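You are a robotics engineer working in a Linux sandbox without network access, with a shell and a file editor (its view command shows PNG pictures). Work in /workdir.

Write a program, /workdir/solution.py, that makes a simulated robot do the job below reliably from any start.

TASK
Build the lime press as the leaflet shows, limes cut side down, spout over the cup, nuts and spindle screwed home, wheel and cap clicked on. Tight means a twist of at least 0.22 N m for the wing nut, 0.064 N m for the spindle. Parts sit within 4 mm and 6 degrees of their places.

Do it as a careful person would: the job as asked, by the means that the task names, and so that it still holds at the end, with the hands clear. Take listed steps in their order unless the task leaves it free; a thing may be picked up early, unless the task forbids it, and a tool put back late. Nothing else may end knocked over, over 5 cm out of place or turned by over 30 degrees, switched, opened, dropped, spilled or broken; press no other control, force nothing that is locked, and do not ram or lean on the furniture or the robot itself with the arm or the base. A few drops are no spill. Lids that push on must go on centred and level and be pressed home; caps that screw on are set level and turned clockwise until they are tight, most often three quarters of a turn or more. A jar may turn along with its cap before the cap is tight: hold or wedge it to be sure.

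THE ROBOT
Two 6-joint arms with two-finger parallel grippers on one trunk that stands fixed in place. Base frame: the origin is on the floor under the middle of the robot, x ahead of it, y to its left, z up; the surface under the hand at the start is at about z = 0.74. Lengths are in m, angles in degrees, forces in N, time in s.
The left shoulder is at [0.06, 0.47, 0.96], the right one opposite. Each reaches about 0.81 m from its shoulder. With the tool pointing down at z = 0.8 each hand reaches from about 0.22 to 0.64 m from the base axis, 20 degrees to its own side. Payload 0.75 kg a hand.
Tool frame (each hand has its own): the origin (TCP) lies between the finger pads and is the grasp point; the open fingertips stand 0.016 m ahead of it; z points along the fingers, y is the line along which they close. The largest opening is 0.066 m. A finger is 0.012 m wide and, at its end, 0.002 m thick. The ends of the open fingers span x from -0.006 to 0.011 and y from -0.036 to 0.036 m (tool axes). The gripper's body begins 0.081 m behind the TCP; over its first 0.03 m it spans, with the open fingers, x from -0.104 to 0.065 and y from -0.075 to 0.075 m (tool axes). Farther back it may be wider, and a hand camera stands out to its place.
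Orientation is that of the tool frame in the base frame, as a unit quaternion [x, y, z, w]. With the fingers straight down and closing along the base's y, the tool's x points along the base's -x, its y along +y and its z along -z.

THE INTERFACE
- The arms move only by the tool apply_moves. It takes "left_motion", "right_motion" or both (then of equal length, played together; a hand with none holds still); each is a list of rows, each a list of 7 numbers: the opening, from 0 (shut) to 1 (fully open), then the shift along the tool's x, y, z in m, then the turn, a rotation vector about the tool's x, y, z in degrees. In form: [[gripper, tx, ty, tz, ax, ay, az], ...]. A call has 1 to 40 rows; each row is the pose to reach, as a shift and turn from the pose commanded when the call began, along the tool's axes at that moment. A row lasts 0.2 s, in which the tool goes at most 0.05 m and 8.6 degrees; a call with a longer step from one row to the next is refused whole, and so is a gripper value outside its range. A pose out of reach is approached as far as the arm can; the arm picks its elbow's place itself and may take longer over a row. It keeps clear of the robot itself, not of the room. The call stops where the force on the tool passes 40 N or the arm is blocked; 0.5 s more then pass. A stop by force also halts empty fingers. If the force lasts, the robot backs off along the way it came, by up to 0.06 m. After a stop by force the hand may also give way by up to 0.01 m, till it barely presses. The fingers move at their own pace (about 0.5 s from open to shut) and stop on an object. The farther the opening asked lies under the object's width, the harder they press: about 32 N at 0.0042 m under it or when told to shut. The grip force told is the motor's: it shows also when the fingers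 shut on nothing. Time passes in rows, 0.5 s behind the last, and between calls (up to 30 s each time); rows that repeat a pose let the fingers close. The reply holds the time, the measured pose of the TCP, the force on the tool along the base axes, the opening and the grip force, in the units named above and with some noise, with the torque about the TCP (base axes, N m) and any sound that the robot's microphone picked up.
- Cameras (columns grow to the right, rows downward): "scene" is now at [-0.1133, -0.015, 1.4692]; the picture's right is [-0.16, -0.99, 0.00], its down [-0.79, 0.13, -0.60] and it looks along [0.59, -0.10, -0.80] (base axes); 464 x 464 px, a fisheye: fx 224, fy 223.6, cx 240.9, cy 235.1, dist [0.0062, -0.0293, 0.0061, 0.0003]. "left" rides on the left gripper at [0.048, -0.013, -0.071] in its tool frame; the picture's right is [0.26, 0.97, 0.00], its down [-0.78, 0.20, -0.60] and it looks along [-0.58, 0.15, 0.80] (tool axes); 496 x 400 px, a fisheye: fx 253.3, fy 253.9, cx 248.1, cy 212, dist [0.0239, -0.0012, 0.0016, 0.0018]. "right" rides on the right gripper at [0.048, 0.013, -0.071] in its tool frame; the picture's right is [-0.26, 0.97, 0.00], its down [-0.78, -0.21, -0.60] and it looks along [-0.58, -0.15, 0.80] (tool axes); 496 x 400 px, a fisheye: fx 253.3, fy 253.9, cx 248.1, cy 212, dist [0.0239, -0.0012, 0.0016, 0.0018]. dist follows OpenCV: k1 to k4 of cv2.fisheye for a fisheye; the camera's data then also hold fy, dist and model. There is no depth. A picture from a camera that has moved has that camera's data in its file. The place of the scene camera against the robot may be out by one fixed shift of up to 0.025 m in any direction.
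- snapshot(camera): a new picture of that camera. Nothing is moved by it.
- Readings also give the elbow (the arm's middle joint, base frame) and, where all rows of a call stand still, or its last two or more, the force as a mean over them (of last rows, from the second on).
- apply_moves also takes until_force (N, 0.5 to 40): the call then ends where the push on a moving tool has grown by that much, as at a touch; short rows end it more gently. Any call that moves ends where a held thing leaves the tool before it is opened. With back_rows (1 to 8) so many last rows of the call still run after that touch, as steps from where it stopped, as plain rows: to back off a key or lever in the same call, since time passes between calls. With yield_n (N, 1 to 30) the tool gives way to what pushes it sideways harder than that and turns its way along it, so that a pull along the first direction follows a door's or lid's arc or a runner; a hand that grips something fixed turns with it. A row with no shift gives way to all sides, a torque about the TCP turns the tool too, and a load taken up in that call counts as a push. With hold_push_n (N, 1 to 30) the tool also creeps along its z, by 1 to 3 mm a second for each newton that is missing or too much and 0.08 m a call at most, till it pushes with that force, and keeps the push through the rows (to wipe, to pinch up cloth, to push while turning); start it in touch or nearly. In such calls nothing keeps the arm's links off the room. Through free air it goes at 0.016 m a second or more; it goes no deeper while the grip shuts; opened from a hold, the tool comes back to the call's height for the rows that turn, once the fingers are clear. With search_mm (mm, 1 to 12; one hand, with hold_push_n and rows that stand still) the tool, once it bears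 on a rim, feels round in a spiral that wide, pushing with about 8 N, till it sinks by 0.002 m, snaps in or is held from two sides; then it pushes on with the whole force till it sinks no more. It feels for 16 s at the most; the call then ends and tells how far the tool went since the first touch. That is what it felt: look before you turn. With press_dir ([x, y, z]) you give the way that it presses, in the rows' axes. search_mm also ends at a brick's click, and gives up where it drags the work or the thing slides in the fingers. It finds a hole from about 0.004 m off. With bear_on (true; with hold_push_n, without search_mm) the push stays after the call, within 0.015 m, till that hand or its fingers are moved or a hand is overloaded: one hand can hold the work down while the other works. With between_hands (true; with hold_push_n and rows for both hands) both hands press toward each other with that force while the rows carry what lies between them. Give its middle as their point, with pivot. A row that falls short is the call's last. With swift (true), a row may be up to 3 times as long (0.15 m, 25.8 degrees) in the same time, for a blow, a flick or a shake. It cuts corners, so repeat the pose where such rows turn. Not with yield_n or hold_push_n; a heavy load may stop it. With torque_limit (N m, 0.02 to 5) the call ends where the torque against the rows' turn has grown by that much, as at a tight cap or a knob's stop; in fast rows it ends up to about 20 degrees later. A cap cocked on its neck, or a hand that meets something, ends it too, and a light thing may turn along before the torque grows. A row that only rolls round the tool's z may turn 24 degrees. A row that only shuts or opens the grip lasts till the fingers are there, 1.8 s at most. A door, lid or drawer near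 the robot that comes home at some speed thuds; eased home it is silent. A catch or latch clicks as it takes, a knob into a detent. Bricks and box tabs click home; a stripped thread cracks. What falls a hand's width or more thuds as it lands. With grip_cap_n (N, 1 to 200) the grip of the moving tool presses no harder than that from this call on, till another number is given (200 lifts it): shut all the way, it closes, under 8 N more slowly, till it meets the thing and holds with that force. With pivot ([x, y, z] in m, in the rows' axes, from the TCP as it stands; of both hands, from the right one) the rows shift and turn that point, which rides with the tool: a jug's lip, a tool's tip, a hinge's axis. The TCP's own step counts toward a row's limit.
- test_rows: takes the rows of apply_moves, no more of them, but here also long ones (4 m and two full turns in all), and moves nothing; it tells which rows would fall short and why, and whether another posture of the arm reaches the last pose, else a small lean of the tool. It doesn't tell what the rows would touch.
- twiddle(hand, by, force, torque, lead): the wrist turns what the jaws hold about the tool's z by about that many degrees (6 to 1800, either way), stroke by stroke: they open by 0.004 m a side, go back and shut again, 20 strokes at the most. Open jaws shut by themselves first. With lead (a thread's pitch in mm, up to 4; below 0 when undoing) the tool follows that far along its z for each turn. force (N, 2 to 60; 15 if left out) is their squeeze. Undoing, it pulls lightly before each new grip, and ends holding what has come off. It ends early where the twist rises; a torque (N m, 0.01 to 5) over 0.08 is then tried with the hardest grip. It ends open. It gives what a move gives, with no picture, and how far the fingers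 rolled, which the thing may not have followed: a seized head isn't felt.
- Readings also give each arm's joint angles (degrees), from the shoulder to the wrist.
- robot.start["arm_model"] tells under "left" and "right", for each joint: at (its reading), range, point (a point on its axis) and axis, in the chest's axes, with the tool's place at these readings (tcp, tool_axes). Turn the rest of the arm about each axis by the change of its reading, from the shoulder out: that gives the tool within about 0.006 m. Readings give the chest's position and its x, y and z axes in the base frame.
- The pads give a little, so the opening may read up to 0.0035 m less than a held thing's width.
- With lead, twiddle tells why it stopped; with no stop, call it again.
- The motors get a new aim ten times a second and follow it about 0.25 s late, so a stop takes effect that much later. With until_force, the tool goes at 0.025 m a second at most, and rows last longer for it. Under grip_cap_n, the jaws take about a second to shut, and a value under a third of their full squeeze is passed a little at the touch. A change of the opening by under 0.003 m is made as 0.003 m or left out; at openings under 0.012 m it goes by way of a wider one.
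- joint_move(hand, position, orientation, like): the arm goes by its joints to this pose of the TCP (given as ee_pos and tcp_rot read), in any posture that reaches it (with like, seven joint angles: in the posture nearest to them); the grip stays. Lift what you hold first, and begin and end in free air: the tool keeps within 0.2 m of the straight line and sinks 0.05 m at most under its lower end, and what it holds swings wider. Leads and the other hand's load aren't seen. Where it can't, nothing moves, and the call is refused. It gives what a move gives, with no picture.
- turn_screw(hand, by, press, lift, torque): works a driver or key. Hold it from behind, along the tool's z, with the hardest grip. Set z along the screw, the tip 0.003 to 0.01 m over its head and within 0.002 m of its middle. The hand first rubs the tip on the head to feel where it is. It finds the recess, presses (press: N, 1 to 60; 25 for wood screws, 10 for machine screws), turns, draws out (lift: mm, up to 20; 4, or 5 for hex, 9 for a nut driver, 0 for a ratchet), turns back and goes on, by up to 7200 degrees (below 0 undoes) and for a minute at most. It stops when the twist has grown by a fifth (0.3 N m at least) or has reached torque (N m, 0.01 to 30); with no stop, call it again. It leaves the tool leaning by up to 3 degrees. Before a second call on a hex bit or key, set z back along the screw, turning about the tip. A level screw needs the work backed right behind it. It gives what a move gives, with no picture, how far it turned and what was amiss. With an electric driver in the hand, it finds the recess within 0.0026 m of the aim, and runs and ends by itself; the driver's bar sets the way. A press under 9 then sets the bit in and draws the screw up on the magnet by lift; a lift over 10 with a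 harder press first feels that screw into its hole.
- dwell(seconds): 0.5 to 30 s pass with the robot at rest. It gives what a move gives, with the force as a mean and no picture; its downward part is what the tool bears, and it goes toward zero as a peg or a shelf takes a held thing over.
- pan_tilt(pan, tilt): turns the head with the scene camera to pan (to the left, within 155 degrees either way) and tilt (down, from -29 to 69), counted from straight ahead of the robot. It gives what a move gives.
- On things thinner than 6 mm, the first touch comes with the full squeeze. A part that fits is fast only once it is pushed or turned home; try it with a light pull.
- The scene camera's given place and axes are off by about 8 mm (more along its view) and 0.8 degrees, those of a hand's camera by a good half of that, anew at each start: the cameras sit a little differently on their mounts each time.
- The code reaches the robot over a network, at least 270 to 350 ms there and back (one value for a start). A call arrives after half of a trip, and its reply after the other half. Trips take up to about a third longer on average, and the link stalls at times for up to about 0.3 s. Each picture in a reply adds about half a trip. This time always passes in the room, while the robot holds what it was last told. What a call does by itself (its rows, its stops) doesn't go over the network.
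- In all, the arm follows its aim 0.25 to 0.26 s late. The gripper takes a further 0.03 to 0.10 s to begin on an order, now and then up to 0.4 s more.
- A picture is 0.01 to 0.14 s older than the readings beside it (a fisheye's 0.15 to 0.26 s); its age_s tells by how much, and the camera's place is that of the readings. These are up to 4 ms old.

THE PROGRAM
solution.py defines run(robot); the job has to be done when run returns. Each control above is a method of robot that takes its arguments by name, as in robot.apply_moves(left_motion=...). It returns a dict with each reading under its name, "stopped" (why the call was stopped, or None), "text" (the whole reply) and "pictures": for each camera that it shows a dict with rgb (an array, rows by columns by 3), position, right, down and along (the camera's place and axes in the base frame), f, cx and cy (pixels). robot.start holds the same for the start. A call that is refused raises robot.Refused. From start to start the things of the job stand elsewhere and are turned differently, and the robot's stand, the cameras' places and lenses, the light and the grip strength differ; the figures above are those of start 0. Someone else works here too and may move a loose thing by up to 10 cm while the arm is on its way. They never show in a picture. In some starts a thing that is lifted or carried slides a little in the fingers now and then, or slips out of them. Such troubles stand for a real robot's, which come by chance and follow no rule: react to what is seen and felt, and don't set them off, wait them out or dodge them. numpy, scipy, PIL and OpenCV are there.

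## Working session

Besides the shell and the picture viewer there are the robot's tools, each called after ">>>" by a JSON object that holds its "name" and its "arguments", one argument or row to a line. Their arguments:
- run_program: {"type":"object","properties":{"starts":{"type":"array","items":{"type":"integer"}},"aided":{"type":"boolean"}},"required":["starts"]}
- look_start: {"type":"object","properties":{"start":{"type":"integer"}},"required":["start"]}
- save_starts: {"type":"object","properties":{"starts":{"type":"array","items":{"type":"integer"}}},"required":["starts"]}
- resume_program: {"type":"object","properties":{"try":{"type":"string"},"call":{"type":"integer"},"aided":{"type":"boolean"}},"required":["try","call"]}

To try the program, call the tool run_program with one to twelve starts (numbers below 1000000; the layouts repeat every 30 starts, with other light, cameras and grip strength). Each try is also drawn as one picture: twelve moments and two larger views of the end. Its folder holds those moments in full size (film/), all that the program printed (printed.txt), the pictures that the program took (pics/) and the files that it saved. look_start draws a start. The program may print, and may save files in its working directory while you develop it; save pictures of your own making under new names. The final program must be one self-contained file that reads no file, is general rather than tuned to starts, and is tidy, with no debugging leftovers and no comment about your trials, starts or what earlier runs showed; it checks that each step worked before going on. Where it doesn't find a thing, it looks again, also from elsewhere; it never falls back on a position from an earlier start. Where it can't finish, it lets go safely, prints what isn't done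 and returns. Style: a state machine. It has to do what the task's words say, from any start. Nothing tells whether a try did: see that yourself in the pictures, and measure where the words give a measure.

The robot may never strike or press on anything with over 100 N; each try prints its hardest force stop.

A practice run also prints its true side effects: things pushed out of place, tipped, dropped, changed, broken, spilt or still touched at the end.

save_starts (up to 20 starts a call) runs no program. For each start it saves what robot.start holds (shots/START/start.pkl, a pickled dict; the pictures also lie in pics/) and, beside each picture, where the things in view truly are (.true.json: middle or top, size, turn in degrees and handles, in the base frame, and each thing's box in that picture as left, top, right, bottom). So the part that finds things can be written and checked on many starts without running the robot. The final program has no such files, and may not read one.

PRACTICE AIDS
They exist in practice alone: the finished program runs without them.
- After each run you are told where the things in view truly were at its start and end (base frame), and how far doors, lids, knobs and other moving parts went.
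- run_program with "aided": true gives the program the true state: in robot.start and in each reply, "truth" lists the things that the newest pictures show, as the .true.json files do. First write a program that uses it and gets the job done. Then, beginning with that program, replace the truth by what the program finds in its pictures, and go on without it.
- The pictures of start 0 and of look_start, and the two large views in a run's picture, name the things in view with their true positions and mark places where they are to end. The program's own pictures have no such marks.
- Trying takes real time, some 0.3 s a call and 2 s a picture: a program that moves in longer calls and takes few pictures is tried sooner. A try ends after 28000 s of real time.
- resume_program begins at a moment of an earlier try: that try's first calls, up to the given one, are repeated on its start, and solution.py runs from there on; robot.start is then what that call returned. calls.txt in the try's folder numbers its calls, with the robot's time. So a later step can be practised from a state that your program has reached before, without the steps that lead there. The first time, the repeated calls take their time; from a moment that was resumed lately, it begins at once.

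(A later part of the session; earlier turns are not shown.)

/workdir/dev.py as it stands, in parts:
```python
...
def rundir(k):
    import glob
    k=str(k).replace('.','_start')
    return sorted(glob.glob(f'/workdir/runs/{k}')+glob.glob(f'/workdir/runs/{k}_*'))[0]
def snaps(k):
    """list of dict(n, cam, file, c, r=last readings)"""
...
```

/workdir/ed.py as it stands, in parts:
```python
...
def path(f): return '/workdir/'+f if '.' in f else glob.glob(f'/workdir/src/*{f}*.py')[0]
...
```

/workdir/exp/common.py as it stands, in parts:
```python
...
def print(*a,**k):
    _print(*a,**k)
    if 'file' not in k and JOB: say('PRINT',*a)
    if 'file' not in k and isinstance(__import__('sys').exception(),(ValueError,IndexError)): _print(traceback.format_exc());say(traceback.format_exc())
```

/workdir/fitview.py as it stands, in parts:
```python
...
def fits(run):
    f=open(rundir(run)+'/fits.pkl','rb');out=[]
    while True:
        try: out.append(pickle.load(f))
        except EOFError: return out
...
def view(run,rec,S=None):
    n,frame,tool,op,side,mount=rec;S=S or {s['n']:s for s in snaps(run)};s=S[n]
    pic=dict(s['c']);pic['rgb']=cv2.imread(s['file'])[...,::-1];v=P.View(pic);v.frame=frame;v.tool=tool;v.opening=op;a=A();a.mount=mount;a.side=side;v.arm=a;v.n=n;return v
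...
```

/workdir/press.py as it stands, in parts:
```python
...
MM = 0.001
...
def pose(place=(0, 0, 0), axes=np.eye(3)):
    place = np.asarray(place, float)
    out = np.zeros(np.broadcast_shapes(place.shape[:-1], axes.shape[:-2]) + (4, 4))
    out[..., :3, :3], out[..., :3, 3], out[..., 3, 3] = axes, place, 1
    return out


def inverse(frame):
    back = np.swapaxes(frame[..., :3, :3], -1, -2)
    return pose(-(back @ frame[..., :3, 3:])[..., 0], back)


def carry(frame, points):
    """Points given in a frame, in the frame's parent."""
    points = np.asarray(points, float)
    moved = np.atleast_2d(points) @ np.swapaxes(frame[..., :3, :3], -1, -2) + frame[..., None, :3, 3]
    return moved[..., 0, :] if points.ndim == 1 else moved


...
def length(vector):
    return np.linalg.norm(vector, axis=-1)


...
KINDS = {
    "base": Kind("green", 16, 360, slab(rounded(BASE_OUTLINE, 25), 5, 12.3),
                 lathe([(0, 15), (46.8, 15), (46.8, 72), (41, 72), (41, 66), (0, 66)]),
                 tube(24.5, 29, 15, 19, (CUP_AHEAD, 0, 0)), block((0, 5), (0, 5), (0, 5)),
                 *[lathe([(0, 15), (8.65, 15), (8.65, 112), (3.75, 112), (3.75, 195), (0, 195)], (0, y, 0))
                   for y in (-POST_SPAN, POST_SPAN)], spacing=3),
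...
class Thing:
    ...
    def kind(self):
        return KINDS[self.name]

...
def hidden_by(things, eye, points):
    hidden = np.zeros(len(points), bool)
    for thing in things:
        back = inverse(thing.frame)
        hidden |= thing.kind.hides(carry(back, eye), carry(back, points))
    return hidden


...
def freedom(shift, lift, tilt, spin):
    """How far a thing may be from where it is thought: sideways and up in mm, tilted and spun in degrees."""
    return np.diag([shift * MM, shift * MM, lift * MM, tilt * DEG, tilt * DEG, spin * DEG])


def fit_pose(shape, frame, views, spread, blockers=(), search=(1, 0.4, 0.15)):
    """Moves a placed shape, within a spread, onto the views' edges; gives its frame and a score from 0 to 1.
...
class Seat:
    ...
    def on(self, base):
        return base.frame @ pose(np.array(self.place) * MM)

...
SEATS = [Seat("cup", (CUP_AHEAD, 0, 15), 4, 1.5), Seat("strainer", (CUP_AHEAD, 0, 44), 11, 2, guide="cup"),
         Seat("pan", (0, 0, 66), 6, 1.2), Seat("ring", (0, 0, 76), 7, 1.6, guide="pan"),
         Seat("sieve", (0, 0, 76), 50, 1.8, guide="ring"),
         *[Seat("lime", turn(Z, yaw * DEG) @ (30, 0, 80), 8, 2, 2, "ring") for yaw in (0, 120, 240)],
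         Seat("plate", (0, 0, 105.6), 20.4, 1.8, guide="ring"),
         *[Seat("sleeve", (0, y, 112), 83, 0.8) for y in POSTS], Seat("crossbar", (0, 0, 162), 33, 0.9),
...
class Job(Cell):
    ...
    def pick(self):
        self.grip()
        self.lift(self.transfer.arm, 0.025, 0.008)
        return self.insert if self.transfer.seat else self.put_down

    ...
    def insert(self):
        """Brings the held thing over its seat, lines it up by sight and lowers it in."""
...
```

```bash
cd /workdir && cat src/15_shapes.py src/10_arm.py
```

```text
# ---------------------------------------------------------------- shapes

def lathe(profile, at=(0, 0, 0)):
    """Rings of a turned body; the profile (radius, height in mm) runs out along the foot and then up."""
    radius, height = np.array(profile, float).T
    sides = 24 if radius.max() < 10 else 32 if radius.max() < 30 else 56
    angles = np.arange(sides) * 2 * np.pi / sides
    rings = np.stack(np.broadcast_arrays(radius[:, None] * np.cos(angles), radius[:, None] * np.sin(angles),
                                         height[:, None]), -1)
    return (rings + at) * MM


def tube(inner, outer, low, high, at=(0, 0, 0)):
    return lathe([(inner, low), (outer, low), (outer, high), (inner, high), (inner, low)], at)


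def open_tube(inner, outer, low, high, gap):
    """A tube with a gap of twice this many degrees, which faces along x."""
    section = np.array([(inner, 0, low), (inner, 0, high), (outer, 0, high), (outer, 0, low)], float)
    rings = section @ turn(Z, -np.linspace(gap, 360 - gap, 54) * DEG)
    return np.concatenate([[0 * section + rings[0].mean(0)], rings, [0 * section + rings[-1].mean(0)]]) * MM


def slab(outline, low, high, axes=np.eye(3)):
    """Rings of a convex outline (mm, anticlockwise) drawn out from low to high."""
    outline = np.array(outline, float)
    middle = np.tile(outline.mean(0), (len(outline), 1))
    rings = [np.column_stack([ring, np.full(len(ring), z)])
             for ring, z in ((middle, low), (outline, low), (outline, high), (middle, high))]
    return np.array(rings) @ axes.T * MM


def block(xs, ys, zs):
    return slab([(xs[0], ys[0]), (xs[1], ys[0]), (xs[1], ys[1]), (xs[0], ys[1])], *zs)


def rounded(corners, radius):
    """An anticlockwise convex outline with its corners rounded."""
    corners, outline = np.array(corners, float), []
    for before, corner, after in zip(np.roll(corners, 1, 0), corners, np.roll(corners, -1, 0)):
        first = bearing(corner - before) - np.pi / 2
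        sweep = wrap(bearing(after - corner) - bearing(corner - before))
        spokes = np.array([(np.cos(a), np.sin(a)) for a in first + np.linspace(0, sweep, 7)])
        outline += list(corner + radius * (spokes - spokes[3] / np.cos(sweep / 2)))
    return outline


class Shape:
    """A solid made of lofts: triangles that block the sight, edges to match and points to keep clear of."""

    def __init__(self, *lofts, spacing=1.5 * MM):
        triangles, edges = [], []
        for rings in lofts:
            onward = np.roll(rings, -1, 1)
            normal = unit(np.cross(onward[1:] - rings[:-1], rings[1:] - onward[:-1]))
            triangles += [np.stack([rings[:-1], onward[:-1], onward[1:]], -2),
                          np.stack([rings[:-1], onward[1:], rings[1:]], -2)]
            below = normal[-1:] if np.allclose(rings[0], rings[-1]) else normal[:1]
            edges += [np.stack([rings[:-1], onward[:-1], np.concatenate([below, normal[:-1]]), normal], -2),
                      np.stack([rings[:-1], rings[1:], np.roll(normal, 1, 1), normal], -2)]
        triangles = np.concatenate([t.reshape(-1, 3, 3) for t in triangles])
        area = length(np.cross(triangles[:, 1] - triangles[:, 0], triangles[:, 2] - triangles[:, 0]))
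        self.triangles = triangles[area > 1e-10]
        self.corners = np.unique(self.triangles.reshape(-1, 3).round(5), axis=0)
        self.middle = (self.corners.min(0) + self.corners.max(0)) / 2 * Z
        self.radius = length(self.corners - self.middle).max()
        self.sample_edges(np.concatenate([e.reshape(-1, 4, 3) for e in edges]), spacing)
        self.spacing = max(2 * spacing, 3 * MM)
        self.sample_surface(self.spacing)

    def sample_edges(self, edges, spacing):
        edges = edges[(length(edges[:, 1] - edges[:, 0]) > 1e-5) & ((edges[:, 2] * edges[:, 3]).sum(1) < 0.9999)]
        span = length(edges[:, 1] - edges[:, 0])
        counts = np.ceil(span / spacing).astype(int)
        share = np.concatenate([(np.arange(count) + 0.5) / count for count in counts])[:, None]
        start, end, self.left_normal, self.right_normal = np.repeat(edges, counts, 0).transpose(1, 0, 2)
        self.edge_points = start + share * (end - start)
        self.edge_steps = (end - start) / np.repeat(counts, counts)[:, None]
        self.crease = (self.left_normal * self.right_normal).sum(1) < np.cos(35 * DEG)

    def sample_surface(self, spacing):
        a, b, c = self.triangles.transpose(1, 0, 2)
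        normal = np.cross(b - a, c - a)
        area = length(normal) / 2
        count = int(6 * area.sum() / spacing ** 2) + 50
        random = np.random.default_rng(0)
        chosen = random.choice(len(area), count, p=area / area.sum())
        points = np.einsum("nk,nkj->nj", random.dirichlet(np.ones(3), count), self.triangles[chosen])
        kept = np.unique(np.floor(points / spacing).astype(int), axis=0, return_index=True)[1]
        self.points, self.normals = points[kept], unit(normal[chosen][kept])

    def outline(self, eye):
        """Points and steps along the creases and limbs that face an eye given in the shape's frame."""
        sight = eye - self.edge_points
        left, right = (sight * self.left_normal).sum(1) > 0, (sight * self.right_normal).sum(1) > 0
        shown = (left != right) | (self.crease & left)
        return self.edge_points[shown], self.edge_steps[shown]

    def hides(self, eye, points, slack=1.0 * MM):
        """Which points lie behind the shape as seen from the eye, all in the shape's frame."""
        rays, toward = points - eye, self.middle - eye
        hidden = np.zeros(len(points), bool)
        near = length(np.cross(unit(rays), toward)) < self.radius
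        near &= length(rays) > length(toward) - self.radius
        if near.any():
            corners = self.triangles - eye
            planes = np.cross(corners, np.roll(corners, -1, 1))
            volume = (planes[:, 0] * corners[:, 2]).sum(1)
            planes = (planes[volume < -1e-14] / volume[volume < -1e-14, None, None]).astype(np.float32)
            u, v, w = (rays[near].astype(np.float32) @ planes[:, k].T for k in range(3))
            ahead = u + v + w > 1 + slack / length(rays[near])[:, None]
            hidden[near] = ((np.minimum(np.minimum(u, v), w) >= 0) & ahead).any(1)
        return hidden


# ---------------------------------------------------------------- arms

UPPER_ARM = np.array([0.05955, 0, 0.3])
FOREARM = 0.3
HAND = 0.1997
FULL_OPENING, FULL_SQUEEZE = 0.066, 200
JOINT_LOW = np.array([-120, -100, 22, -130, 6, -170]) * DEG
JOINT_HIGH = np.array([120, 71, 172, 130, 122, 170]) * DEG
WRIST_REACH = 0.585
BEARING, STIFFNESS = 9, 0.9 / MM
STICKING = np.array([0.12, 0.74, 0.37, 0.1, 0.19, 0.15]) * DEG
DROOP = np.array([(0, 0.1, 0, 0, 0.07, 0), (0, 0.165, 0.135, 1, 0.7, 0)]) * DEG


def chain(shoulder, q):
    """Elbow, wrist, joint axes and tool pose for joint angles q (..., 6)."""
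    q = np.moveaxis(np.asarray(q), -1, 0)
    waist = turn(Z, q[0])
    elbow = shoulder + waist @ turn(Y, q[1]) @ UPPER_ARM
    fore = waist @ turn(Y, q[1] + q[2])
    wrist = elbow + FOREARM * fore[..., 2]
    rolled = fore @ turn(Z, q[3])
    tool = rolled @ turn(Y, q[4]) @ turn(Z, q[5])
    axes = np.stack([waist[..., 2], waist[..., 1], waist[..., 1],
                     fore[..., 2], rolled[..., 1], tool[..., 2]], -2)
    return elbow, wrist, axes, pose(wrist + HAND * tool[..., 2], tool)


def joints_for(shoulder, tool):
    """Joint angles for tool poses, with the elbow up and the wrist bent down; NaN where they are out of reach."""
    wrist = tool[..., :3, 3] - HAND * tool[..., :3, 2] - shoulder
    upper, bend = length(UPPER_ARM), np.arctan2(UPPER_ARM[0], UPPER_ARM[2])
    cosine = (length(wrist) ** 2 - upper ** 2 - FOREARM ** 2) / (2 * upper * FOREARM)
    fold = np.arccos(np.where(np.abs(cosine) <= 1, cosine, np.nan))
    waist = bearing(wrist)
    lift = (np.arctan2(length(wrist[..., :2]), wrist[..., 2]) - bend
            - np.arctan2(FOREARM * np.sin(fold), upper + FOREARM * np.cos(fold)))
    m = np.swapaxes(turn(Z, waist) @ turn(Y, lift + fold + bend), -1, -2) @ tool[..., :3, :3]
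    return np.stack([waist, lift, fold + bend, np.arctan2(m[..., 1, 2], m[..., 0, 2]),
                     np.arccos(np.clip(m[..., 2, 2], -1, 1)), np.arctan2(m[..., 2, 1], -m[..., 2, 0])], -1)


def joint_margin(q):
    """Angle left to the nearest joint limit, the stretched elbow or the straight wrist."""
    return np.nan_to_num(np.minimum(q - JOINT_LOW, JOINT_HIGH - q).min(-1), nan=-1)


def jacobian(shoulder, q):
    elbow, wrist, axes, tool = chain(shoulder, q)
    pivots = np.array([shoulder, shoulder, elbow, wrist, wrist, wrist])
    return np.hstack([np.cross(axes, tool[:3, 3] - pivots), axes]).T


def weight_torques(shoulder, q):
    """Rough torque of the arm's own weight about each joint."""
    elbow, wrist, axes, tool = chain(shoulder, q)
    hand = wrist + 0.1 * tool[..., :3, 2]
    at_wrist = 6.0 * (hand - wrist)
    at_elbow = 6.0 * (hand - elbow) + 4.4 * (wrist - elbow)
    at_shoulder = at_elbow + 17.0 * (elbow - shoulder)
    levers = np.stack([at_shoulder, at_shoulder, at_elbow, at_wrist, at_wrist, at_wrist], -2)
    return (axes * np.cross(levers, -Z)).sum(-1)


class Arm:
    """One arm. Poses are true ones: the motors' offsets and their friction are allowed for."""

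    def __init__(self, robot, side):
        self.robot, self.side = robot, side
        self.sign = 1 if side == "left" else -1
        self.shoulder = np.array(robot.start["chest position"]) + [0.06, 0.47 * self.sign, 0]
        self.reading_signs = np.array([-self.sign, 1, 1, -self.sign, 1, -self.sign])
        self.offset, self.sag = np.zeros(6), np.zeros(6)
        self.take_reading(robot.start)
        picture = robot.start["pictures"][side]
        self.mount = inverse(self.tool) @ given_camera(picture)
        self.aim = self.motor.copy()
        self.wanted = self.motor.copy()
        self.heading = np.zeros(6)
        self.learnt_lag = np.zeros(6)
        self.grip, self.snapped, self.adrift = 1.0, False, True

    def take_reading(self, reply):
        """Merges the joint, elbow and tool readings into the motors' angles."""
        self.reply = reply
        read = {name: np.array(reply[f"{self.side}_{name}"])
                for name in ("joint angles", "ee_pos", "tcp_rot", "elbow", "opening", "grip_force", "contact_force")}
        q = np.delete(read["joint angles"], 2) * DEG * self.reading_signs
        elbow, _, axes, tool = chain(self.shoulder, q)
        spin = rotation_vector(Rotation.from_quat(read["tcp_rot"]).as_matrix() @ tool[:3, :3].T)
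        elbow_slope = np.cross(axes, elbow - self.shoulder).T * [1, 1, 0, 0, 0, 0]
        slope = np.vstack([jacobian(self.shoulder, q), elbow_slope, np.eye(6)])
        miss = np.concatenate([read["ee_pos"] - tool[:3, 3], spin, read["elbow"] - elbow, np.zeros(6)])
        noise = np.repeat([0.1 * MM, 0.05 * DEG, 0.2 * MM, 0.04 * DEG, 0.04 * DEG], 3)
        self.motor = q + np.linalg.lstsq(slope / noise[:, None], miss / noise, rcond=None)[0]
        self.opening, self.squeeze = float(read["opening"]), float(read["grip_force"])
        self.force = read["contact_force"]

    def true_angles(self, motor):
        return motor + self.offset + self.sag * weight_torques(self.shoulder, motor)

    def motor_angles(self, q):
        return q - self.offset - self.sag * weight_torques(self.shoulder, q - self.offset)

    def tool_at(self, q):
        return chain(self.shoulder, q)[3]

    @property
    def q(self):
        return self.true_angles(self.motor)

    @property
    def tool(self):
        return self.tool_at(self.q)

    @property
    def intended(self):
        return self.tool_at(self.true_angles(self.wanted))

    def solve(self, tool):
        return joints_for(self.shoulder, tool)

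    def lag(self, motor, heading):
        """How far the joints stay from their aim after moving the given way."""
        return DROOP[0] + DROOP[1] * weight_torques(self.shoulder, motor) + self.learnt_lag - heading * STICKING

    def play(self, rows, **options):
        """One call of rows; returns why the robot stopped or fell short, or None."""
        self.take_reading(self.robot.apply_moves(**{f"{self.side}_motion": rows}, **options))
        self.listen(self.reply)
        stopped = self.reply["stopped"] or ("out of reach" if "out of reach" in self.reply["text"] else None)
        if stopped:
            self.lose_aim()
        return stopped

    def listen(self, reply):
        self.snapped = self.snapped or any(sound in str(reply.get("heard")) for sound in ("snap", "click"))

    def send(self, aims, **options):
        """Plays motor aims as rows."""
        tools = self.tool_at(np.array([self.aim, *aims]))
        steps = np.concatenate([tools[:1], *[between(a, b, 0.048, 8.4 * DEG) for a, b in zip(tools, tools[1:])]])
        for first in range(0, len(steps) - 1, 40):
            if stopped := self.play(self.rows(steps[first], steps[first + 1:first + 41]), **options):
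                return stopped
        self.aim = aims[-1]
        return None

    def rows(self, start, tools):
        steps = inverse(start) @ tools
        turns = rotation_vector(steps[:, :3, :3]) / DEG
        return np.column_stack([np.full(len(steps), self.grip), steps[:, :3, 3], turns]).tolist()

    def lose_aim(self):
        """After a stop the robot aims at about where it is."""
        self.wanted, self.heading, self.adrift = self.motor.copy(), np.zeros(6), True
        self.aim = self.motor - self.lag(self.motor, self.heading)

    def relax(self):
        """Takes the push off by aiming at where the arm is."""
        self.wanted, self.heading = self.motor.copy(), np.zeros(6)
        self.send([self.motor - self.lag(self.motor, self.heading)] * 2)

    def aims_for(self, path):
        """Motor aims that make the joints pass through the true angles of a path."""
        aims = []
        for motor in self.motor_angles(np.asarray(path)):
            self.heading = np.clip(self.heading + (motor - self.wanted) / (0.05 * DEG), -1, 1)
            self.wanted = motor
            aims.append(motor - self.lag(motor, self.heading))
        return aims

    def follow(self, path, rest=1, free=True, **options):
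        """Moves through true joint angles. A move in free air begins where the arm is, not where it was meant to
        be, and the lag at its end is learnt."""
        if free:
            self.wanted = self.motor.copy()
        aims = self.aims_for(path)
        stopped = self.send(aims + aims[-1:] * rest, **options)
        if free and rest and not stopped and self.force[2] < BEARING:
            miss = np.clip(self.motor - self.wanted, -0.6 * DEG, 0.6 * DEG)
            self.learnt_lag = np.clip(self.learnt_lag + 0.25 * miss, -0.8 * DEG, 0.8 * DEG)
            self.wanted = self.motor.copy()
        return stopped

    def line(self, start, goal, step=0.02, level_first=False):
        """True joint angles along the straight way between tool poses, or first across and then down."""
        stops = [start, shifted(goal, (start - goal)[2, 3] * Z), goal] if level_first else [start, goal]
        path = self.solve(np.concatenate([between(a, b, step) for a, b in zip(stops, stops[1:])]))
        if joint_margin(path).min() < -3 * DEG:
            raise Failed(f"the {self.side} arm can't reach")
        return path

    def jump(self, q):
        """Goes by the joints to true angles; afterwards the aim is known exactly."""
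        self.heading, self.adrift = np.zeros(6), False
        aim = self.motor_angles(q) - self.lag(q, self.heading)
        tool = self.tool_at(aim)
        like = np.insert(aim * self.reading_signs / DEG, 2, 0)
        self.take_reading(self.robot.joint_move(
            hand=self.side, position=tool[:3, 3].tolist(),
            orientation=Rotation.from_matrix(tool[:3, :3]).as_quat().tolist(), like=like.tolist()))
        self.aim, self.wanted = aim, self.motor.copy()

    def roll(self, angle, step, advance=0.0, **options):
        """Sets the fingers, advances along the hand's axis and turns about it."""
        angles = np.linspace(0, angle, int(abs(angle) / step) + 2)[0 if advance else 1:]
        rows = [[self.grip] + [0] * 6] + [[self.grip, 0, 0, advance, 0, 0, float(angle / DEG)] for angle in angles]
        self.aim, self.wanted = (self.solve(self.tool_at(q) @ pose(advance * Z)) + [0, 0, 0, 0, 0, angle]
                                 for q in (self.aim, self.wanted))
        return self.play(rows, **options)

    def set_opening(self, width, rest=2, **options):
        self.grip = float(np.clip(width / FULL_OPENING, 0, 1))
        self.send([self.aim] * rest, **options)

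    def shut(self, force=FULL_SQUEEZE):
        self.set_opening(0, grip_cap_n=force)

    def look(self):
        reply = self.robot.snapshot(camera=self.side)
        self.listen(reply)
        return View(reply["pictures"][self.side], self)
```

```bash
cd /workdir && cat ck.py off.py exp/full.py; cat /tmp/t14.py /tmp/t15.py; cat ed.py; cat src/00_head.py | sed -n 1,50p
```

```text
"""load a checkpoint into a robot-less Job:  from ck import *; job=load('036',1074)"""
import pickle,dev,press as P,numpy as np,glob
from press import *
np.set_printoptions(precision=3,suppress=True,linewidth=200)
class R:
    Refused=Exception
    start=pickle.load(open('/workdir/shots/0/start.pkl','rb'))
def load(run,n):
    job=Job(R());dev.CLASSES.update(Arm=Arm,Thing=Thing,Transfer=Transfer,Grasp=Grasp,View=View)
    class Un(pickle.Unpickler):
        def persistent_load(s,p): return job.robot if p=='robot' else SEATS[p[1]] if p[0]=='seat' else GRASPS[p[1]][p[2]%len(GRASPS[p[1]])]
    name,d=Un(open(f'{dev.rundir(run)}/ck_{n}.pkl','rb')).load();job.__dict__.update(d);job.state=name
    return job
def cks(run): return sorted(int(f.split('_')[-1][:-4]) for f in glob.glob(f'{dev.rundir(run)}/ck_*.pkl'))
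"""offline replay helpers"""
import sys,pickle,glob,json,cv2,numpy as np
sys.path.insert(0,'/workdir')
import press as P
from dev import readlog,rundir,snaps
np.set_printoptions(precision=3,suppress=True,linewidth=170)
class Fake:
    def __init__(s,run):
        s.dir=rundir(run);s.log=readlog(s.dir);s.start=s.log[0][3]
        for c,p in s.start['pictures'].items(): p['rgb']=cv2.imread(f'{s.dir}/pics/000_{c}.png')[...,::-1]
def load(run,arms=None,lo=0,hi=1e9):
    f=None if arms else Fake(run)
    arms=arms or [P.Arm(f,'left'),P.Arm(f,'right')];views=[]
    for s in snaps(run):
        if not lo<=s['n']<=hi: continue
        pic=dict(s['c']);pic['rgb']=cv2.imread(s['file'])[...,::-1]
        if s['cam']=='scene': v=P.View(pic)
        else:
            a=arms[s['cam']=='right'];a.take_reading(s['r']);v=P.View(pic,a)
        v.n=s['n'];views.append(v)
    return arms,views
def truth(start):
    out=[]
    for t in json.load(open(f'/workdir/shots/{start%30}/pics/000_scene.true.json')) if 0 else []: pass
    return out
import os
def calibrated(run,extra=None,hi=40):
    """arms and views of a survey run, calibration cached"""
    arms,views=load(run,hi=hi);f=f'/workdir/tmp/cal_{os.path.basename(rundir(run))}.pkl'
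    if not os.path.exists(f):
        P.calibrate(arms,views);pickle.dump(([(a.offset,a.sag,a.mount) for a in arms],[v.frame for v in views]),open(f,'wb'))
    c,fr=pickle.load(open(f,'rb'))
    for a,(o,s,m) in zip(arms,c): a.offset,a.sag,a.mount=o,s,m
    for v,k in zip(views,fr): v.locate();v.frame=k
    return arms,views
def rect(v,o,ex,ey,w,h,s):
    """picture laid on the plane through o (centre), ex to the right, ey up; w,h in mm; s px/mm"""
    gx=(np.arange(int(w*s))+.5)/s-w/2;gy=h/2-(np.arange(int(h*s))+.5)/s
    pts=np.array(o)+(gx[None,:,None]*np.array(ex)+gy[:,None,None]*np.array(ey))*1e-3
    return cv2.remap(np.ascontiguousarray(v.rgb[...,::-1]),v.pixels(pts).astype(np.float32),None,cv2.INTER_CUBIC)
def tile(ims,cols,out='/workdir/tmp/a.png'):
    H=max(i.shape[0] for i in ims);W=max(i.shape[1] for i in ims)
    ims=[np.pad(i,((0,H-i.shape[0]+2),(0,W-i.shape[1]+2),(0,0))) for i in ims];cols=min(cols,len(ims))
    while len(ims)%cols: ims.append(ims[0]*0)
    cv2.imwrite(out,np.vstack([np.hstack(ims[i:i+cols]) for i in range(0,len(ims),cols)]))
def label(im,t): cv2.putText(im,str(t),(4,16),0,0.5,(0,0,255),1,cv2.LINE_AA);return im
def things(start):
    seen={}
    for f in glob.glob(f'/workdir/shots/{start%30}/pics/*.true.json'):
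        for t in json.load(open(f))['things']: seen[(t['name'],tuple(t['centre']))]=t
    return list(seen.values())
def tri(pairs):
    A=np.zeros((3,3));b=np.zeros(3)
    for v,uv in pairs:
        r=v.frame[:3,:3]@v.local_rays(np.array(uv,float));M=np.eye(3)-np.outer(r,r);A+=M;b+=M@v.eye
    return np.linalg.solve(A,b)
def overlay(v,items,c=None,w=None,size=420,blockers=()):
    """crop about c (w metres wide) with the edges of items=[(shape,frame)]"""
    im=np.ascontiguousarray(v.rgb[...,::-1])
    if c is None: u0=np.array([248,200.]);half=248
    else: u0=v.pixels(np.array(c));half=max(12,w/2*253/P.length(np.array(c)-v.eye))
    k=size/2/half;M=np.array([[-k,0,size/2+k*u0[0]],[0,-k,size/2+k*u0[1]]])
    out=cv2.warpAffine(im,M,(size,size),flags=cv2.INTER_CUBIC)
    for i,(sh,f) in enumerate(items):
        _,px,_=P.seen_edges(sh,f,v,list(blockers)+[P.Thing(next(n for n,k in P.KINDS.items() if k is it[0]),it[1]) for j,it in enumerate(items) if j!=i],400)
        for p in px@M[:,:2].T+M[:,2]: cv2.circle(out,tuple(np.round(p*16).astype(int).tolist()),14,(255,0,255),-1,cv2.LINE_AA,4)
    return label(out,getattr(v,'n',''))
def survey_run(k):
    return os.path.basename([d for d in sorted(glob.glob(f'/workdir/runs/0*_start{k}')) if os.path.basename(d)[:3] in ('007','011','012','013')][0])
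def ck(run,n):
    """job dict of a checkpoint"""
    import dev
    dev.CLASSES.update(Arm=P.Arm,Thing=P.Thing,Transfer=P.Transfer,Grasp=P.Grasp,View=P.View)
    class Un(pickle.Unpickler):
        def persistent_load(s,p): return None if p=='robot' else P.SEATS[p[1]] if p[0]=='seat' else P.GRASPS[p[1]][p[2]]
    return Un(open(f'{rundir(run)}/ck_{n}.pkl','rb')).load()[1]
def run(robot):
    job,state,cfg=begin(robot)
    def stop(job,state):
        return state.__name__==cfg.get('at','insert') and job.transfer.thing.name==cfg.get('until') or job.troubles>cfg.get('troubles',99) or job.robot.n>cfg.get('calls',1e9)
    drive(job,state,stop)
    import resource
    print('clock',job.arms[0].reply['clock'],'calls',job.robot.n,'cpu',round(time.process_time()),'real',round(time.time()-T0),'MB',resource.getrusage(resource.RUSAGE_SELF).ru_maxrss//1024)
import sys; sys.path.insert(0,'/workdir')
import numpy as np, press as P, fitview as fv, off, re, glob, os
np.set_printoptions(precision=1,suppress=True)
for run in sys.argv[1:]:
    d=fv.rundir(run);L=open(d+'/trace.txt').read().split('\n');F=fv.fits(run)
    st={}
    for l in L:
        w=l.split()
        if len(w)>3 and w[2]=='STATE': st[int(w[0])]=' '.join(w[3:6])
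    ks=sorted(st)
    print('==',run)
    last=None
    for f in F:
        n=f['views'][-1][0];s=st[max([k for k in ks if k<n] or [ks[0]])]
        if f['name']=='base' and ('washer' in s or 'nut' in s):
            tops=P.carry(f['frame'],np.array([(0,-93.8,195),(0,93.8,195)])*1e-3)
            t=f['views'][-1][2];i=np.linalg.norm(tops-t[:3,3],axis=1).argmin()
            if 'screw' in s and last==(s,i): continue
            last=(s,i)
            print(n,s,len(f['views']),i,tops[i]*1e3,round(f['score'],2),'tilt',np.degrees(f['frame'][:2,2]),'yaw',round(np.degrees(P.bearing(t[:3,0]))))
import sys; sys.path.insert(0,'/workdir')
from ck import *
import off
print([c for c in cks('043.54') if c>690])
job=load('043.54',704)
arms,views=off.load('043.54',job.arms,705,716)
area=np.array([[job.area[0, 0] - 0.03, WORK_AREA[0, 1]], WORK_AREA[1]])
tall=[t for t in job.things if t.name not in('rack','board')]
true=np.array([.494,-.293,.749])
for t in job.things:
    if not t.seat: print(t.name,t.middle,t.score)
for vs in (views[:2],views[2:]):
  for level in (3,11,16):
    c=Chart(vs,area,tall,level*MM)
    g=sorted(c.guesses(KINDS['washer'],np.eye(3)),key=lambda g:-g[0])
    print(level,[(i,round(s,2),f[:2,3]) for i,(s,f) in enumerate(g) if length(f[:2,3]-true[:2])<.02],[round(float(s),2) for s,f in g[:6]])
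  th=Thing('washer',pose(true-.0015*Z));print(judge(th,vs,job.things),th.middle,[o.name for o in job.things if overlaps(th,o)],support_under(th,job.things))
print(job.missing(), job.area)
print([(t.name,t.middle,t.score) for t in find(job.missing(),views[:2],job.things,area)])
from functools import partial,lru_cache
print([(t.name,t.middle,t.score) for t in sightings('washer',1,views[:2],job.things,lru_cache(3)(partial(Chart, views[:2], area, tall)))])
c=Chart(views[:2],area,tall,16*MM)
g=sorted(c.guesses(KINDS['washer'],np.eye(3)),key=lambda g:-g[0])
th=Thing('washer',g[0][1]);print([o.name for o in job.things if overlaps(th,o)],support_under(th,job.things))
import glob
def path(f): return '/workdir/'+f if '.' in f else glob.glob(f'/workdir/src/*{f}*.py')[0]
def sub(f,a,b,c=1):
    f=path(f);s=open(f).read();assert a in s,(f,a);open(f,'w').write(s.replace(a,b) if c==0 else s.replace(a,b,c))
def span(f,a,b,new):
    f=path(f);s=open(f).read();i=s.index(a);j=s.index(b,i+1) if b else len(s);open(f,'w').write(s[:i]+new+s[j:])
"""Builds the lime screw press with two arms and their hand cameras."""
import itertools
from collections import Counter
from dataclasses import dataclass, field, replace
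from functools import cached_property, lru_cache, partial

import cv2
import numpy as np
from scipy.optimize import linear_sum_assignment
from scipy.spatial.transform import Rotation

MM = 0.001
DEG = np.pi / 180
TABLE = 0.74
X, Y, Z = np.eye(3)


class Failed(Exception):
    """A step did not work out."""


class Lost(Failed):
    """A thing has to be looked for anew."""

    def __init__(self, thing, why="isn't where it should be"):
        super().__init__(f"the {thing.name} {why}")
        self.thing = thing


# ---------------------------------------------------------------- geometry

def turn(axis, angle):
    """Rotation matrices about an axis; the angle may be an array."""
    angle = np.asarray(angle, float)[..., None, None]
    k = np.cross(np.eye(3), unit(np.asarray(axis, float)))
    return np.eye(3) + np.sin(angle) * k + (1 - np.cos(angle)) * (k @ k)


def pose(place=(0, 0, 0), axes=np.eye(3)):
    place = np.asarray(place, float)
    out = np.zeros(np.broadcast_shapes(place.shape[:-1], axes.shape[:-2]) + (4, 4))
    out[..., :3, :3], out[..., :3, 3], out[..., 3, 3] = axes, place, 1
    return out


def inverse(frame):
    back = np.swapaxes(frame[..., :3, :3], -1, -2)
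    return pose(-(back @ frame[..., :3, 3:])[..., 0], back)
```

```bash
cd /workdir && ls exp; cat build.py; cat exp/_*.py 2>/dev/null | head -150
```

```text
close0.py
common.py
drag.py
fric.py
fric2.py
fric3.py
full.py
prec.py
selfie.py
survey.py
x1.py
x2.py
x3.py
x4.py
import glob,sys
src=''.join(open(f).read() for f in sorted(glob.glob('/workdir/src/*.py')))
open('/workdir/press.py','w').write(src)
if len(sys.argv)>1:
    if sys.argv[1]=='final': open('/workdir/solution.py','w').write(src)
    else: open('/workdir/solution.py','w').write(src+'\n\nimport sys; sys.path.insert(0,"/workdir")\n'+open('/workdir/exp/common.py').read()+open(sys.argv[1]).read())
```

```bash
cd /workdir && cat exp/common.py; cat fitview.py | head -60; python3 /tmp/t14.py 043.53 043.52
```

```text
# ---- practice harness
import dev,time,pickle,os,json,traceback
np.set_printoptions(precision=1,suppress=True,linewidth=200)
T0=time.time();TR=open('trace.txt','w');JOB=None;FITS=open('fits.pkl','wb')
def say(*a):
    r=JOB.robot;print(f'{r.n} {max(x.reply["clock"] for x in JOB.arms):.0f}s/{time.time()-T0:.0f}',*a,file=TR,flush=True)
def sounds(arm):
    return [l for l in arm.reply['text'].split('\n') if l and not l.startswith(('left','right','clock','chest','head','stops so'))]
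_look=Arm.look
def look(arm):
    v=_look(arm);v.n=JOB.robot.n;return v
Arm.look=look
_refit=refit
def refit(thing,views,others,*spread,**kw):
    f0=thing.frame;t0=time.process_time();s=_refit(thing,views,others,*spread,**kw);T=views[-1].tool
    d=carry(thing.frame,thing.kind.middle)-carry(f0,thing.kind.middle);r=rotation_vector(thing.frame[:3,:3]@f0[:3,:3].T)
    held=thing is JOB.held
    say('   fit','HELD' if held else '',thing.name,[v.n for v in views],f'{s:.2f}',T[:3,:3].T@d*1e3,T[:3,:3].T@r/DEG,f'{time.process_time()-t0:.1f}s')
    pickle.dump(dict(name=thing.name,held=held,views=[(v.n,v.frame,v.tool,v.opening,v.arm.side,v.arm.mount) for v in views],start=f0,frame=thing.frame,score=s,spread=spread,others=[(o.name,o.frame) for o in others if o is not thing]),FITS);FITS.flush()
    return s
_follow=Arm.follow
def follow(arm,path,rest=1,free=True,**kw):
    st=_follow(arm,path,rest,free,**kw);g=arm.tool_at(np.asarray(path)[-1]);e=inverse(g)@arm.tool
    say('  ',arm.side[0],len(path),'' if free else 'TOUCH',g[:3,3]*1e3,'err',e[:3,3]*1e3,rotation_vector(e[:3,:3])/DEG,'F',arm.force,f'op{arm.opening*1e3:.1f}',st or '',sounds(arm) or '')
    return st
Arm.follow=follow
_open=Arm.set_opening
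def set_opening(arm,w,*a,**kw):
    t=arm.tool;_open(arm,w,*a,**kw);say('  ',arm.side[0],f'open {w*1e3:.1f} -> {arm.opening*1e3:.1f} sq{arm.squeeze:.0f} moved',(inverse(t)@arm.tool)[:3,3]*1e3,sounds(arm) or '')
Arm.set_opening=set_opening
_roll=Arm.roll
def roll(arm,angle,step,advance=0.,**kw):
    q=arm.motor[5];st=_roll(arm,angle,step,advance,**kw);m=np.array(arm.reply[arm.side+'_moment'])
    say(f'   roll {angle/DEG:.0f}@{step/DEG:.0f} q6 {q/DEG:.0f}->{arm.motor[5]/DEG:.0f} z{(arm.tool[2,3]-TABLE)*1e3:.1f} Mz{m[2]:.2f} Fz{arm.force[2]:.1f} op{arm.opening*1e3:.1f}',(st or '')[:70],sounds(arm)[1 if st else 0:] or '');return st
Arm.roll=roll
def dump(job,state):
    class Pk(pickle.Pickler):
        def persistent_id(s,o):
            if o is job.robot: return 'robot'
            if isinstance(o,Seat): return ('seat',SEATS.index(o))
            if isinstance(o,Grasp): return next(('grasp',k,g.index(o)) for k,g in GRASPS.items() if o in g)
            if isinstance(o,(Arm,Thing,Transfer,Grasp,View,Lost,Failed)): return None
        def reducer_override(s,o):
            if isinstance(o,type) and o.__name__ in ('Arm','Thing','Transfer','Grasp','View'): return (dev.klass,(o.__name__,))
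            return NotImplemented
    d={k:v for k,v in job.__dict__.items() if k not in('views','trouble') and not callable(v)}
    Pk(open(f'ck_{job.robot.n}.pkl','wb')).dump((state.__name__ if state else None,d))
def restore(job,f):
    dev.CLASSES.update(Arm=Arm,Thing=Thing,Transfer=Transfer,Grasp=Grasp,View=View)
    class Un(pickle.Unpickler):
        def persistent_load(s,p): return job.robot if p=='robot' else SEATS[p[1]] if p[0]=='seat' else GRASPS[p[1]][p[2]]
    name,d=Un(open(f,'rb')).load();job.__dict__.update(d)
    for a in job.arms:
        a.snapped=False
        if a.learnt_lag.ndim==2: a.learnt_lag=np.zeros(6);a.adrift=True
        if 'clock' in job.robot.start: a.take_reading(job.robot.start)
    return getattr(job,name) if name else None
def begin(robot):
    global JOB
    cfg=json.load(open('/workdir/tmp/cfg.json'));robot=dev.Log(robot)
    if cfg.get('resume'):
        d=dev.rundir(cfg['resume'][0]);n=cfg['resume'][1]
        s0=pickle.load(open('/workdir/shots/0/start.pkl','rb'))
        now=robot.start;robot.start=s0;JOB=Job(robot);robot.start=now;robot.n=n
        state=restore(JOB,f'{d}/ck_{n}.pkl');JOB.troubles=0;JOB.__dict__.update(cfg.get('set',{}))
        return JOB,getattr(JOB,cfg['state']) if 'state' in cfg else state,cfg
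    JOB=Job(robot);return JOB,JOB.survey,cfg
def drive(job,state,stop=lambda job,state:False):
    while state and not stop(job,state):
        t=job.transfer;t0=time.process_time()
        say('STATE',state.__name__,*((t.arm.side,t.thing.name,'seat' if t.seat else 'stage',t.grasp and f'w{t.grasp.width*1e3:.0f} lean{angle_between(t.grasp.tool[:3,2],-Z)/DEG:.0f}') if t and state.__name__ not in('choose','drag','locate','search') else ()))
        try: name=state.__name__;state=job.step(state)
        except Exception: print(traceback.format_exc());say(traceback.format_exc());return None
        if name in('locate',): say([(t.name,round(t.score,2)) for t in job.things if t.score<.33],'missing',job.missing())
        if name=='centre': say('CENTRE',*[f'{t.name}{t.seat.offset(t,job.base)}' for t in job.things if t.name in NUDGES])
        if name=='check' and state.__name__=='choose':
            off=inverse(t.seat.on(job.base)@t.end_turn)@t.thing.frame;say('CHECK',t.thing.name,off[:3,3]*1e3,rotation_vector(off[:3,:3])/DEG,bool(t.thing.seat))
        dump(job,state)
    return state
_print=print
def print(*a,**k):
    _print(*a,**k)
    if 'file' not in k and JOB: say('PRINT',*a)
    if 'file' not in k and isinstance(__import__('sys').exception(),(ValueError,IndexError)): _print(traceback.format_exc());say(traceback.format_exc())
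"""python3 fitview.py RUN n1,n2,.. [name] [width_m] : pictures with fitted overlay (fit whose last view is n)"""
import sys,pickle,cv2,numpy as np,off,press as P
from dev import rundir,snaps
def fits(run):
    f=open(rundir(run)+'/fits.pkl','rb');out=[]
    while True:
        try: out.append(pickle.load(f))
        except EOFError: return out
class A: pass
def view(run,rec,S=None):
    n,frame,tool,op,side,mount=rec;S=S or {s['n']:s for s in snaps(run)};s=S[n]
    pic=dict(s['c']);pic['rgb']=cv2.imread(s['file'])[...,::-1];v=P.View(pic);v.frame=frame;v.tool=tool;v.opening=op;a=A();a.mount=mount;a.side=side;v.arm=a;v.n=n;return v
if __name__=='__main__':
    import os;os.system('rm -f /workdir/tmp/a.png')
    run=sys.argv[1];F=fits(run);ims=[];name=sys.argv[3] if len(sys.argv)>3 else None;w=float(sys.argv[4]) if len(sys.argv)>4 else None
    plain=len(sys.argv)>5
    for n in map(int,sys.argv[2].split(',')):
        n=min({v[0] for f in F for v in f['views']},key=lambda k:abs(k-n))
        fs=[f for f in F if n in [v[0] for v in f['views']]];fs=[f for f in fs if f['views'][-1][0]==n] or fs
        last={}
        for f in fs: last[f['name'],f['held']]=f
        v=view(run,next(r for r in fs[0]['views'] if r[0]==n));items=[(P.KINDS[f['name']],f['frame']) for f in last.values()]
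        c=[P.carry(f['frame'],P.KINDS[f['name']].middle) for f in last.values() if f['name']==name]
        ims.append(off.overlay(v,items,c[0] if c else None,w,size=500))
        if plain: ims.append(off.overlay(v,[],c[0] if c else None,w,size=500))
    off.tile(ims,3 if not plain else 4)
== 043.53
553 insert left washer 1 0 [502.6 273.  934.8] 0.54 tilt [0.1 0.2] yaw 156
555 insert left washer 2 0 [502.7 273.  934.7] 0.57 tilt [0.1 0.2] yaw 156
570 check left washer 2 0 [503.  272.5 934.7] 0.52 tilt [0.1 0.2] yaw 157
599 insert left washer 1 1 [427.4 100.3 934.9] 0.46 tilt [0.1 0.2] yaw 142
601 insert left washer 2 1 [427.2 100.1 934.8] 0.53 tilt [0.  0.2] yaw 141
615 check left washer 2 1 [427.9  99.4 934.9] 0.5 tilt [0.1 0.1] yaw 142
644 insert left nut 1 0 [503.4 272.2 935.2] 0.48 tilt [ 0. -0.] yaw 66
646 insert left nut 2 0 [503.3 272.2 935.2] 0.51 tilt [ 0.1 -0. ] yaw 66
660 screw left nut 1 0 [502.4 271.8 934.9] 0.45 tilt [0. 0.] yaw -115
716 check left nut 2 0 [502.9 271.8 934.1] 0.53 tilt [-0.1 -0. ] yaw -152
790 insert left nut 1 1 [426.5 104.3 936. ] 0.37 tilt [0.3 0.1] yaw 66
792 insert left nut 2 1 [426.5 104.4 936.1] 0.39 tilt [0.4 0.1] yaw 67
801 screw left nut 1 1 [426.4 104.1 936.1] 0.31 tilt [0.4 0.1] yaw -135
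817 insert left nut 1 1 [427.1 102.6 938.1] 0.42 tilt [ 0.5 -0. ] yaw 67
819 insert left nut 2 1 [427.2 102.6 938.2] 0.41 tilt [ 0.5 -0.1] yaw 66
829 screw left nut 1 1 [428.4 102.5 937.9] 0.27 tilt [ 0.4 -0.1] yaw -135
== 043.52
655 insert left washer 1 0 [442.5 277.4 935.6] 0.45 tilt [-0.2  0.1] yaw 151
657 insert left washer 2 0 [442.5 277.6 935.6] 0.47 tilt [-0.2  0. ] yaw 151
672 check left washer 2 0 [442.2 277.9 935.4] 0.45 tilt [-0.2  0.1] yaw 151
701 insert left washer 1 1 [396.7  95.5 936. ] 0.41 tilt [-0.1  0.2] yaw 137
703 insert left washer 2 1 [396.7  95.5 936.1] 0.47 tilt [-0.1  0.3] yaw 137
709 insert left washer 2 1 [396.8  95.5 936.1] 0.49 tilt [-0.1  0.3] yaw 137
723 check left washer 2 1 [396.9  95.3 935.9] 0.47 tilt [-0.1  0.2] yaw 137
767 insert left nut 1 0 [442.7 278.4 936. ] 0.47 tilt [-0.2  0.1] yaw 76
769 insert left nut 2 0 [442.6 278.4 936.1] 0.51 tilt [-0.2  0.1] yaw 76
778 screw left nut 1 0 [443.5 278.2 936. ] 0.44 tilt [-0.1  0.1] yaw -120
831 check left nut 2 0 [440.8 278.8 935.1] 0.43 tilt [-0.4  0.2] yaw -164
878 insert left nut 1 1 [394.2 101.1 936.6] 0.41 tilt [-0.1  0.4] yaw 76
880 insert left nut 2 1 [394.  101.3 936.8] 0.39 tilt [0.  0.4] yaw 76
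887 insert left nut 2 1 [394.1 101.5 936.8] 0.41 tilt [0.  0.4] yaw 76
896 insert left nut 2 1 [394.1 101.5 936.9] 0.41 tilt [0.1 0.4] yaw 76
905 insert left nut 2 1 [394.1 101.5 936.9] 0.42 tilt [0.1 0.4] yaw 76
915 insert left nut 2 1 [394.1 101.4 936.9] 0.41 tilt [0.1 0.4] yaw 76
924 insert left nut 2 1 [394.1 101.4 936.8] 0.41 tilt [0.  0.4] yaw 76
930 insert left nut 2 1 [394.1 101.4 936.8] 0.41 tilt [0.1 0.4] yaw 76
939 insert left nut 2 1 [394.2 101.4 936.8] 0.42 tilt [0.1 0.4] yaw 76
949 insert left nut 2 1 [394.1 101.5 936.8] 0.42 tilt [0.  0.4] yaw 76
955 insert left nut 2 1 [394.1 101.5 936.8] 0.42 tilt [0.1 0.4] yaw 76
962 insert left nut 2 1 [394.1 101.4 936.9] 0.4 tilt [0.1 0.4] yaw 75
972 insert left nut 2 1 [394.1 101.5 936.8] 0.42 tilt [0.1 0.4] yaw 76
999 insert left nut 1 1 [396.6  97.5 938. ] 0.42 tilt [-0.   0.3] yaw 76
1001 insert left nut 2 1 [396.9  97.2 937.8] 0.45 tilt [-0.1  0.3] yaw 76
1010 screw left nut 1 1 [397.   96.4 937.6] 0.45 tilt [-0.1  0.3] yaw -141
1059 check left nut 2 1 [396.4  95.6 937. ] 0.52 tilt [-0.3  0.3] yaw -142
```

```bash
cd /workdir && cat > /tmp/t16.py <<'EOF'
import sys; sys.path.insert(0,'/workdir')
import numpy as np, fitview as fv, off, re, glob, os, time
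from press import *
from dev import snaps
np.set_printoptions(precision=1,suppress=True,linewidth=200)
class Group:
    small=False
    def __init__(self,parts):
        self.parts,self.middle=parts,parts[0].kind.middle
    def outline(self,eye):
        outlines=[part.kind.outline(carry(inverse(part.frame),eye)) for part in self.parts]
        return (np.concatenate([carry(part.frame,p) for part,(p,_) in zip(self.parts,outlines)]),
                np.concatenate([s@part.frame[:3,:3].T for part,(_,s) in zip(self.parts,outlines)]))
    def hides(self,eye,points): return hidden_by(self.parts,eye,points)
def cases(run,pick):
    d=fv.rundir(run);L=open(d+'/trace.txt').read().split('\n');F=fv.fits(run);S={s['n']:s for s in snaps(run)}
    st={}
    for l in L:
        w=l.split()
        if len(w)>3 and w[2]=='STATE': st[int(w[0])]=' '.join(w[3:6])
    ks=sorted(st);held={}
    for f in F:
        n=f['views'][-1][0];s=st[max([k for k in ks if k<n] or [ks[0]])]
        if f['held']: held[n]=Thing(f['name'],f['frame'])
        if f['name']=='base' and pick(n,s,f):
            views=[fv.view(run,r,S) for r in f['views']]
            for v in views: v.load=[held[v.n]] if v.n in held else []
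            yield n,s,f,views
RIGID=('sleeve','crossbar','washer')
def split(f):
    base=Thing('base',f['start']);rigid=[Thing('base',pose())];others=[]
    for name,fr in f['others']:
        seat=next((s for s in SEATS if s.name==name and length((s.on(base)-fr)[:3,3])<.006),None)
        if seat and name in RIGID: rigid.append(Thing(name,pose(np.array(seat.place)*MM)))
        elif length(fr[:3,3]-base.middle)<.08+base.kind.radius+KINDS[name].radius: others.append(Thing(name,fr))
    return rigid,others
if __name__=='__main__':
  for run,ns in (('043.53',(644,790,792,817)),('043.52',(767,878,880,999))):
    for n,s,f,views in cases(run,lambda n,s,f:n in ns):
        tops=np.array([(0,-93.8,195),(0,93.8,195)])*1e-3;t=views[-1].tool
        i=length(carry(f['frame'],tops)-t[:3,3]).argmin();top=tops[i]
        rigid,others=split(f);G=Group(rigid);allo=others+[Thing(r.name,f['start']@r.frame) for r in rigid[1:]]
        print(run,n,s,'start',carry(f['start'],top)*1e3,'old',carry(f['frame'],top)*1e3,round(f['score'],2),[r.name for r in rigid])
        for name,sh,o in (('base',KINDS['base'],allo),('group',G,others)):
            for sp in (freedom(2.5,2,.4,.5),freedom(8,4,.7,2)):
                t0=time.time();fr,sc=fit_pose(sh,f['start'],views,sp,o)
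                fr2,sc2=fit_pose(KINDS['base'],fr,views,freedom(1.2,1,.2,.3),allo)
                print('   ',name,carry(fr,top)*1e3,round(sc,2),'->',carry(fr2,top)*1e3,round(sc2,2),round(time.time()-t0,2))
EOF
python3 build.py && python3 /tmp/t16.py
```

```text
043.53 644 insert left nut start [502.4 271.6 934.7] old [503.4 272.2 935.2] 0.48 ['base', 'crossbar', 'sleeve', 'sleeve', 'washer', 'washer']
    base [502.7 272.8 934.5] 0.47 -> [502.9 272.9 934.5] 0.47 0.15
    base [503.4 272.3 935.3] 0.49 -> [503.4 272.3 935.3] 0.49 0.11
    group [502.2 273.  934.5] 0.46 -> [502.5 273.  934.5] 0.48 0.13
    group [502.5 273.  934.6] 0.49 -> [502.8 273.  934.6] 0.5 0.09
043.53 790 insert left nut start [426.7 100.4 934. ] old [426.5 104.3 936. ] 0.37 ['base', 'crossbar', 'sleeve', 'sleeve', 'washer', 'washer']
    base [427.4  99.4 934.2] 0.46 -> [427.5  99.3 934.2] 0.49 0.11
    base [428.1  99.4 934.5] 0.47 -> [428.1  99.3 934.5] 0.47 0.08
    group [427.6  99.8 934. ] 0.45 -> [427.6  99.7 934. ] 0.46 0.09
    group [427.9  99.7 933.4] 0.49 -> [427.9  99.7 933.4] 0.49 0.1
043.53 792 insert left nut start [426.5 104.3 936. ] old [426.5 104.4 936.1] 0.39 ['base', 'crossbar', 'sleeve', 'sleeve', 'washer', 'washer']
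    base [426.5 104.4 936.2] 0.4 -> [426.5 104.3 936.3] 0.4 0.28
    base [428.4  99.9 935. ] 0.5 -> [428.4  99.9 935. ] 0.51 0.19
    group [428.2 101.  935.3] 0.46 -> [428.6 100.6 935.4] 0.42 0.19
    group [427.9  99.9 934. ] 0.49 -> [428.1  99.7 934. ] 0.51 0.17
043.53 817 insert left nut start [426.4 104.1 936.1] old [427.1 102.6 938.1] 0.42 ['base', 'crossbar', 'sleeve', 'sleeve', 'washer', 'washer']
    base [426.6 104.1 936. ] 0.41 -> [426.6 104.  936. ] 0.41 0.13
    base [427.1 102.6 938.2] 0.43 -> [427.1 102.6 938.2] 0.43 0.11
    group [428.2 101.  935.5] 0.44 -> [428.  101.1 935.4] 0.38 0.12
    group [428.3  99.8 933.5] 0.5 -> [428.3  99.8 933.4] 0.47 0.13
043.52 767 insert left nut start [442.  277.4 935.2] old [442.7 278.4 936. ] 0.47 ['base', 'crossbar', 'sleeve', 'sleeve', 'washer', 'washer']
    base [442.6 278.4 935.4] 0.47 -> [442.7 278.4 935.5] 0.47 0.17
    base [442.7 278.4 936. ] 0.47 -> [442.6 278.4 936. ] 0.47 0.11
    group [442.8 277.7 936.1] 0.47 -> [442.8 278.2 936. ] 0.46 0.11
    group [442.9 277.7 936.5] 0.49 -> [442.9 277.9 936.4] 0.48 0.09
043.52 878 insert left nut start [396.3  96.6 935.3] old [394.2 101.1 936.6] 0.41 ['base', 'crossbar', 'sleeve', 'sleeve', 'washer', 'washer']
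    base [397.   96.1 935.9] 0.46 -> [397.2  96.  935.9] 0.46 0.14
    base [394.1 101.2 936.7] 0.41 -> [394.2 101.3 936.8] 0.41 0.11
    group [397.4  96.3 936.1] 0.49 -> [397.2  96.1 936.2] 0.46 0.11
    group [397.6  96.2 936.2] 0.5 -> [397.4  96.1 936.2] 0.46 0.12
043.52 880 insert left nut start [394.2 101.1 936.6] old [394.  101.3 936.8] 0.39 ['base', 'crossbar', 'sleeve', 'sleeve', 'washer', 'washer']
    base [394.  101.4 936.9] 0.38 -> [394.  101.4 937. ] 0.39 0.3
    base [397.2  96.6 936.5] 0.48 -> [397.2  96.6 936.5] 0.48 0.25
    group [397.9  96.5 936.3] 0.47 -> [397.8  96.3 936.1] 0.46 0.25
    group [397.7  96.2 936.1] 0.51 -> [397.6  96.1 936. ] 0.47 0.25
043.52 999 insert left nut start [394.1 101.5 936.8] old [396.6  97.5 938. ] 0.42 ['base', 'crossbar', 'sleeve', 'sleeve', 'washer', 'washer']
    base [394.1 101.3 936.5] 0.36 -> [394.2 101.3 936.5] 0.35 0.16
    base [398.6  97.2 936.5] 0.38 -> [398.6  97.2 936.4] 0.37 0.13
    group [395.  101.  936.9] 0.25 -> [394.8 100.8 936.8] 0.36 0.12
    group [397.7  96.1 936.1] 0.5 -> [397.5  96.1 936. ] 0.41 0.11
```

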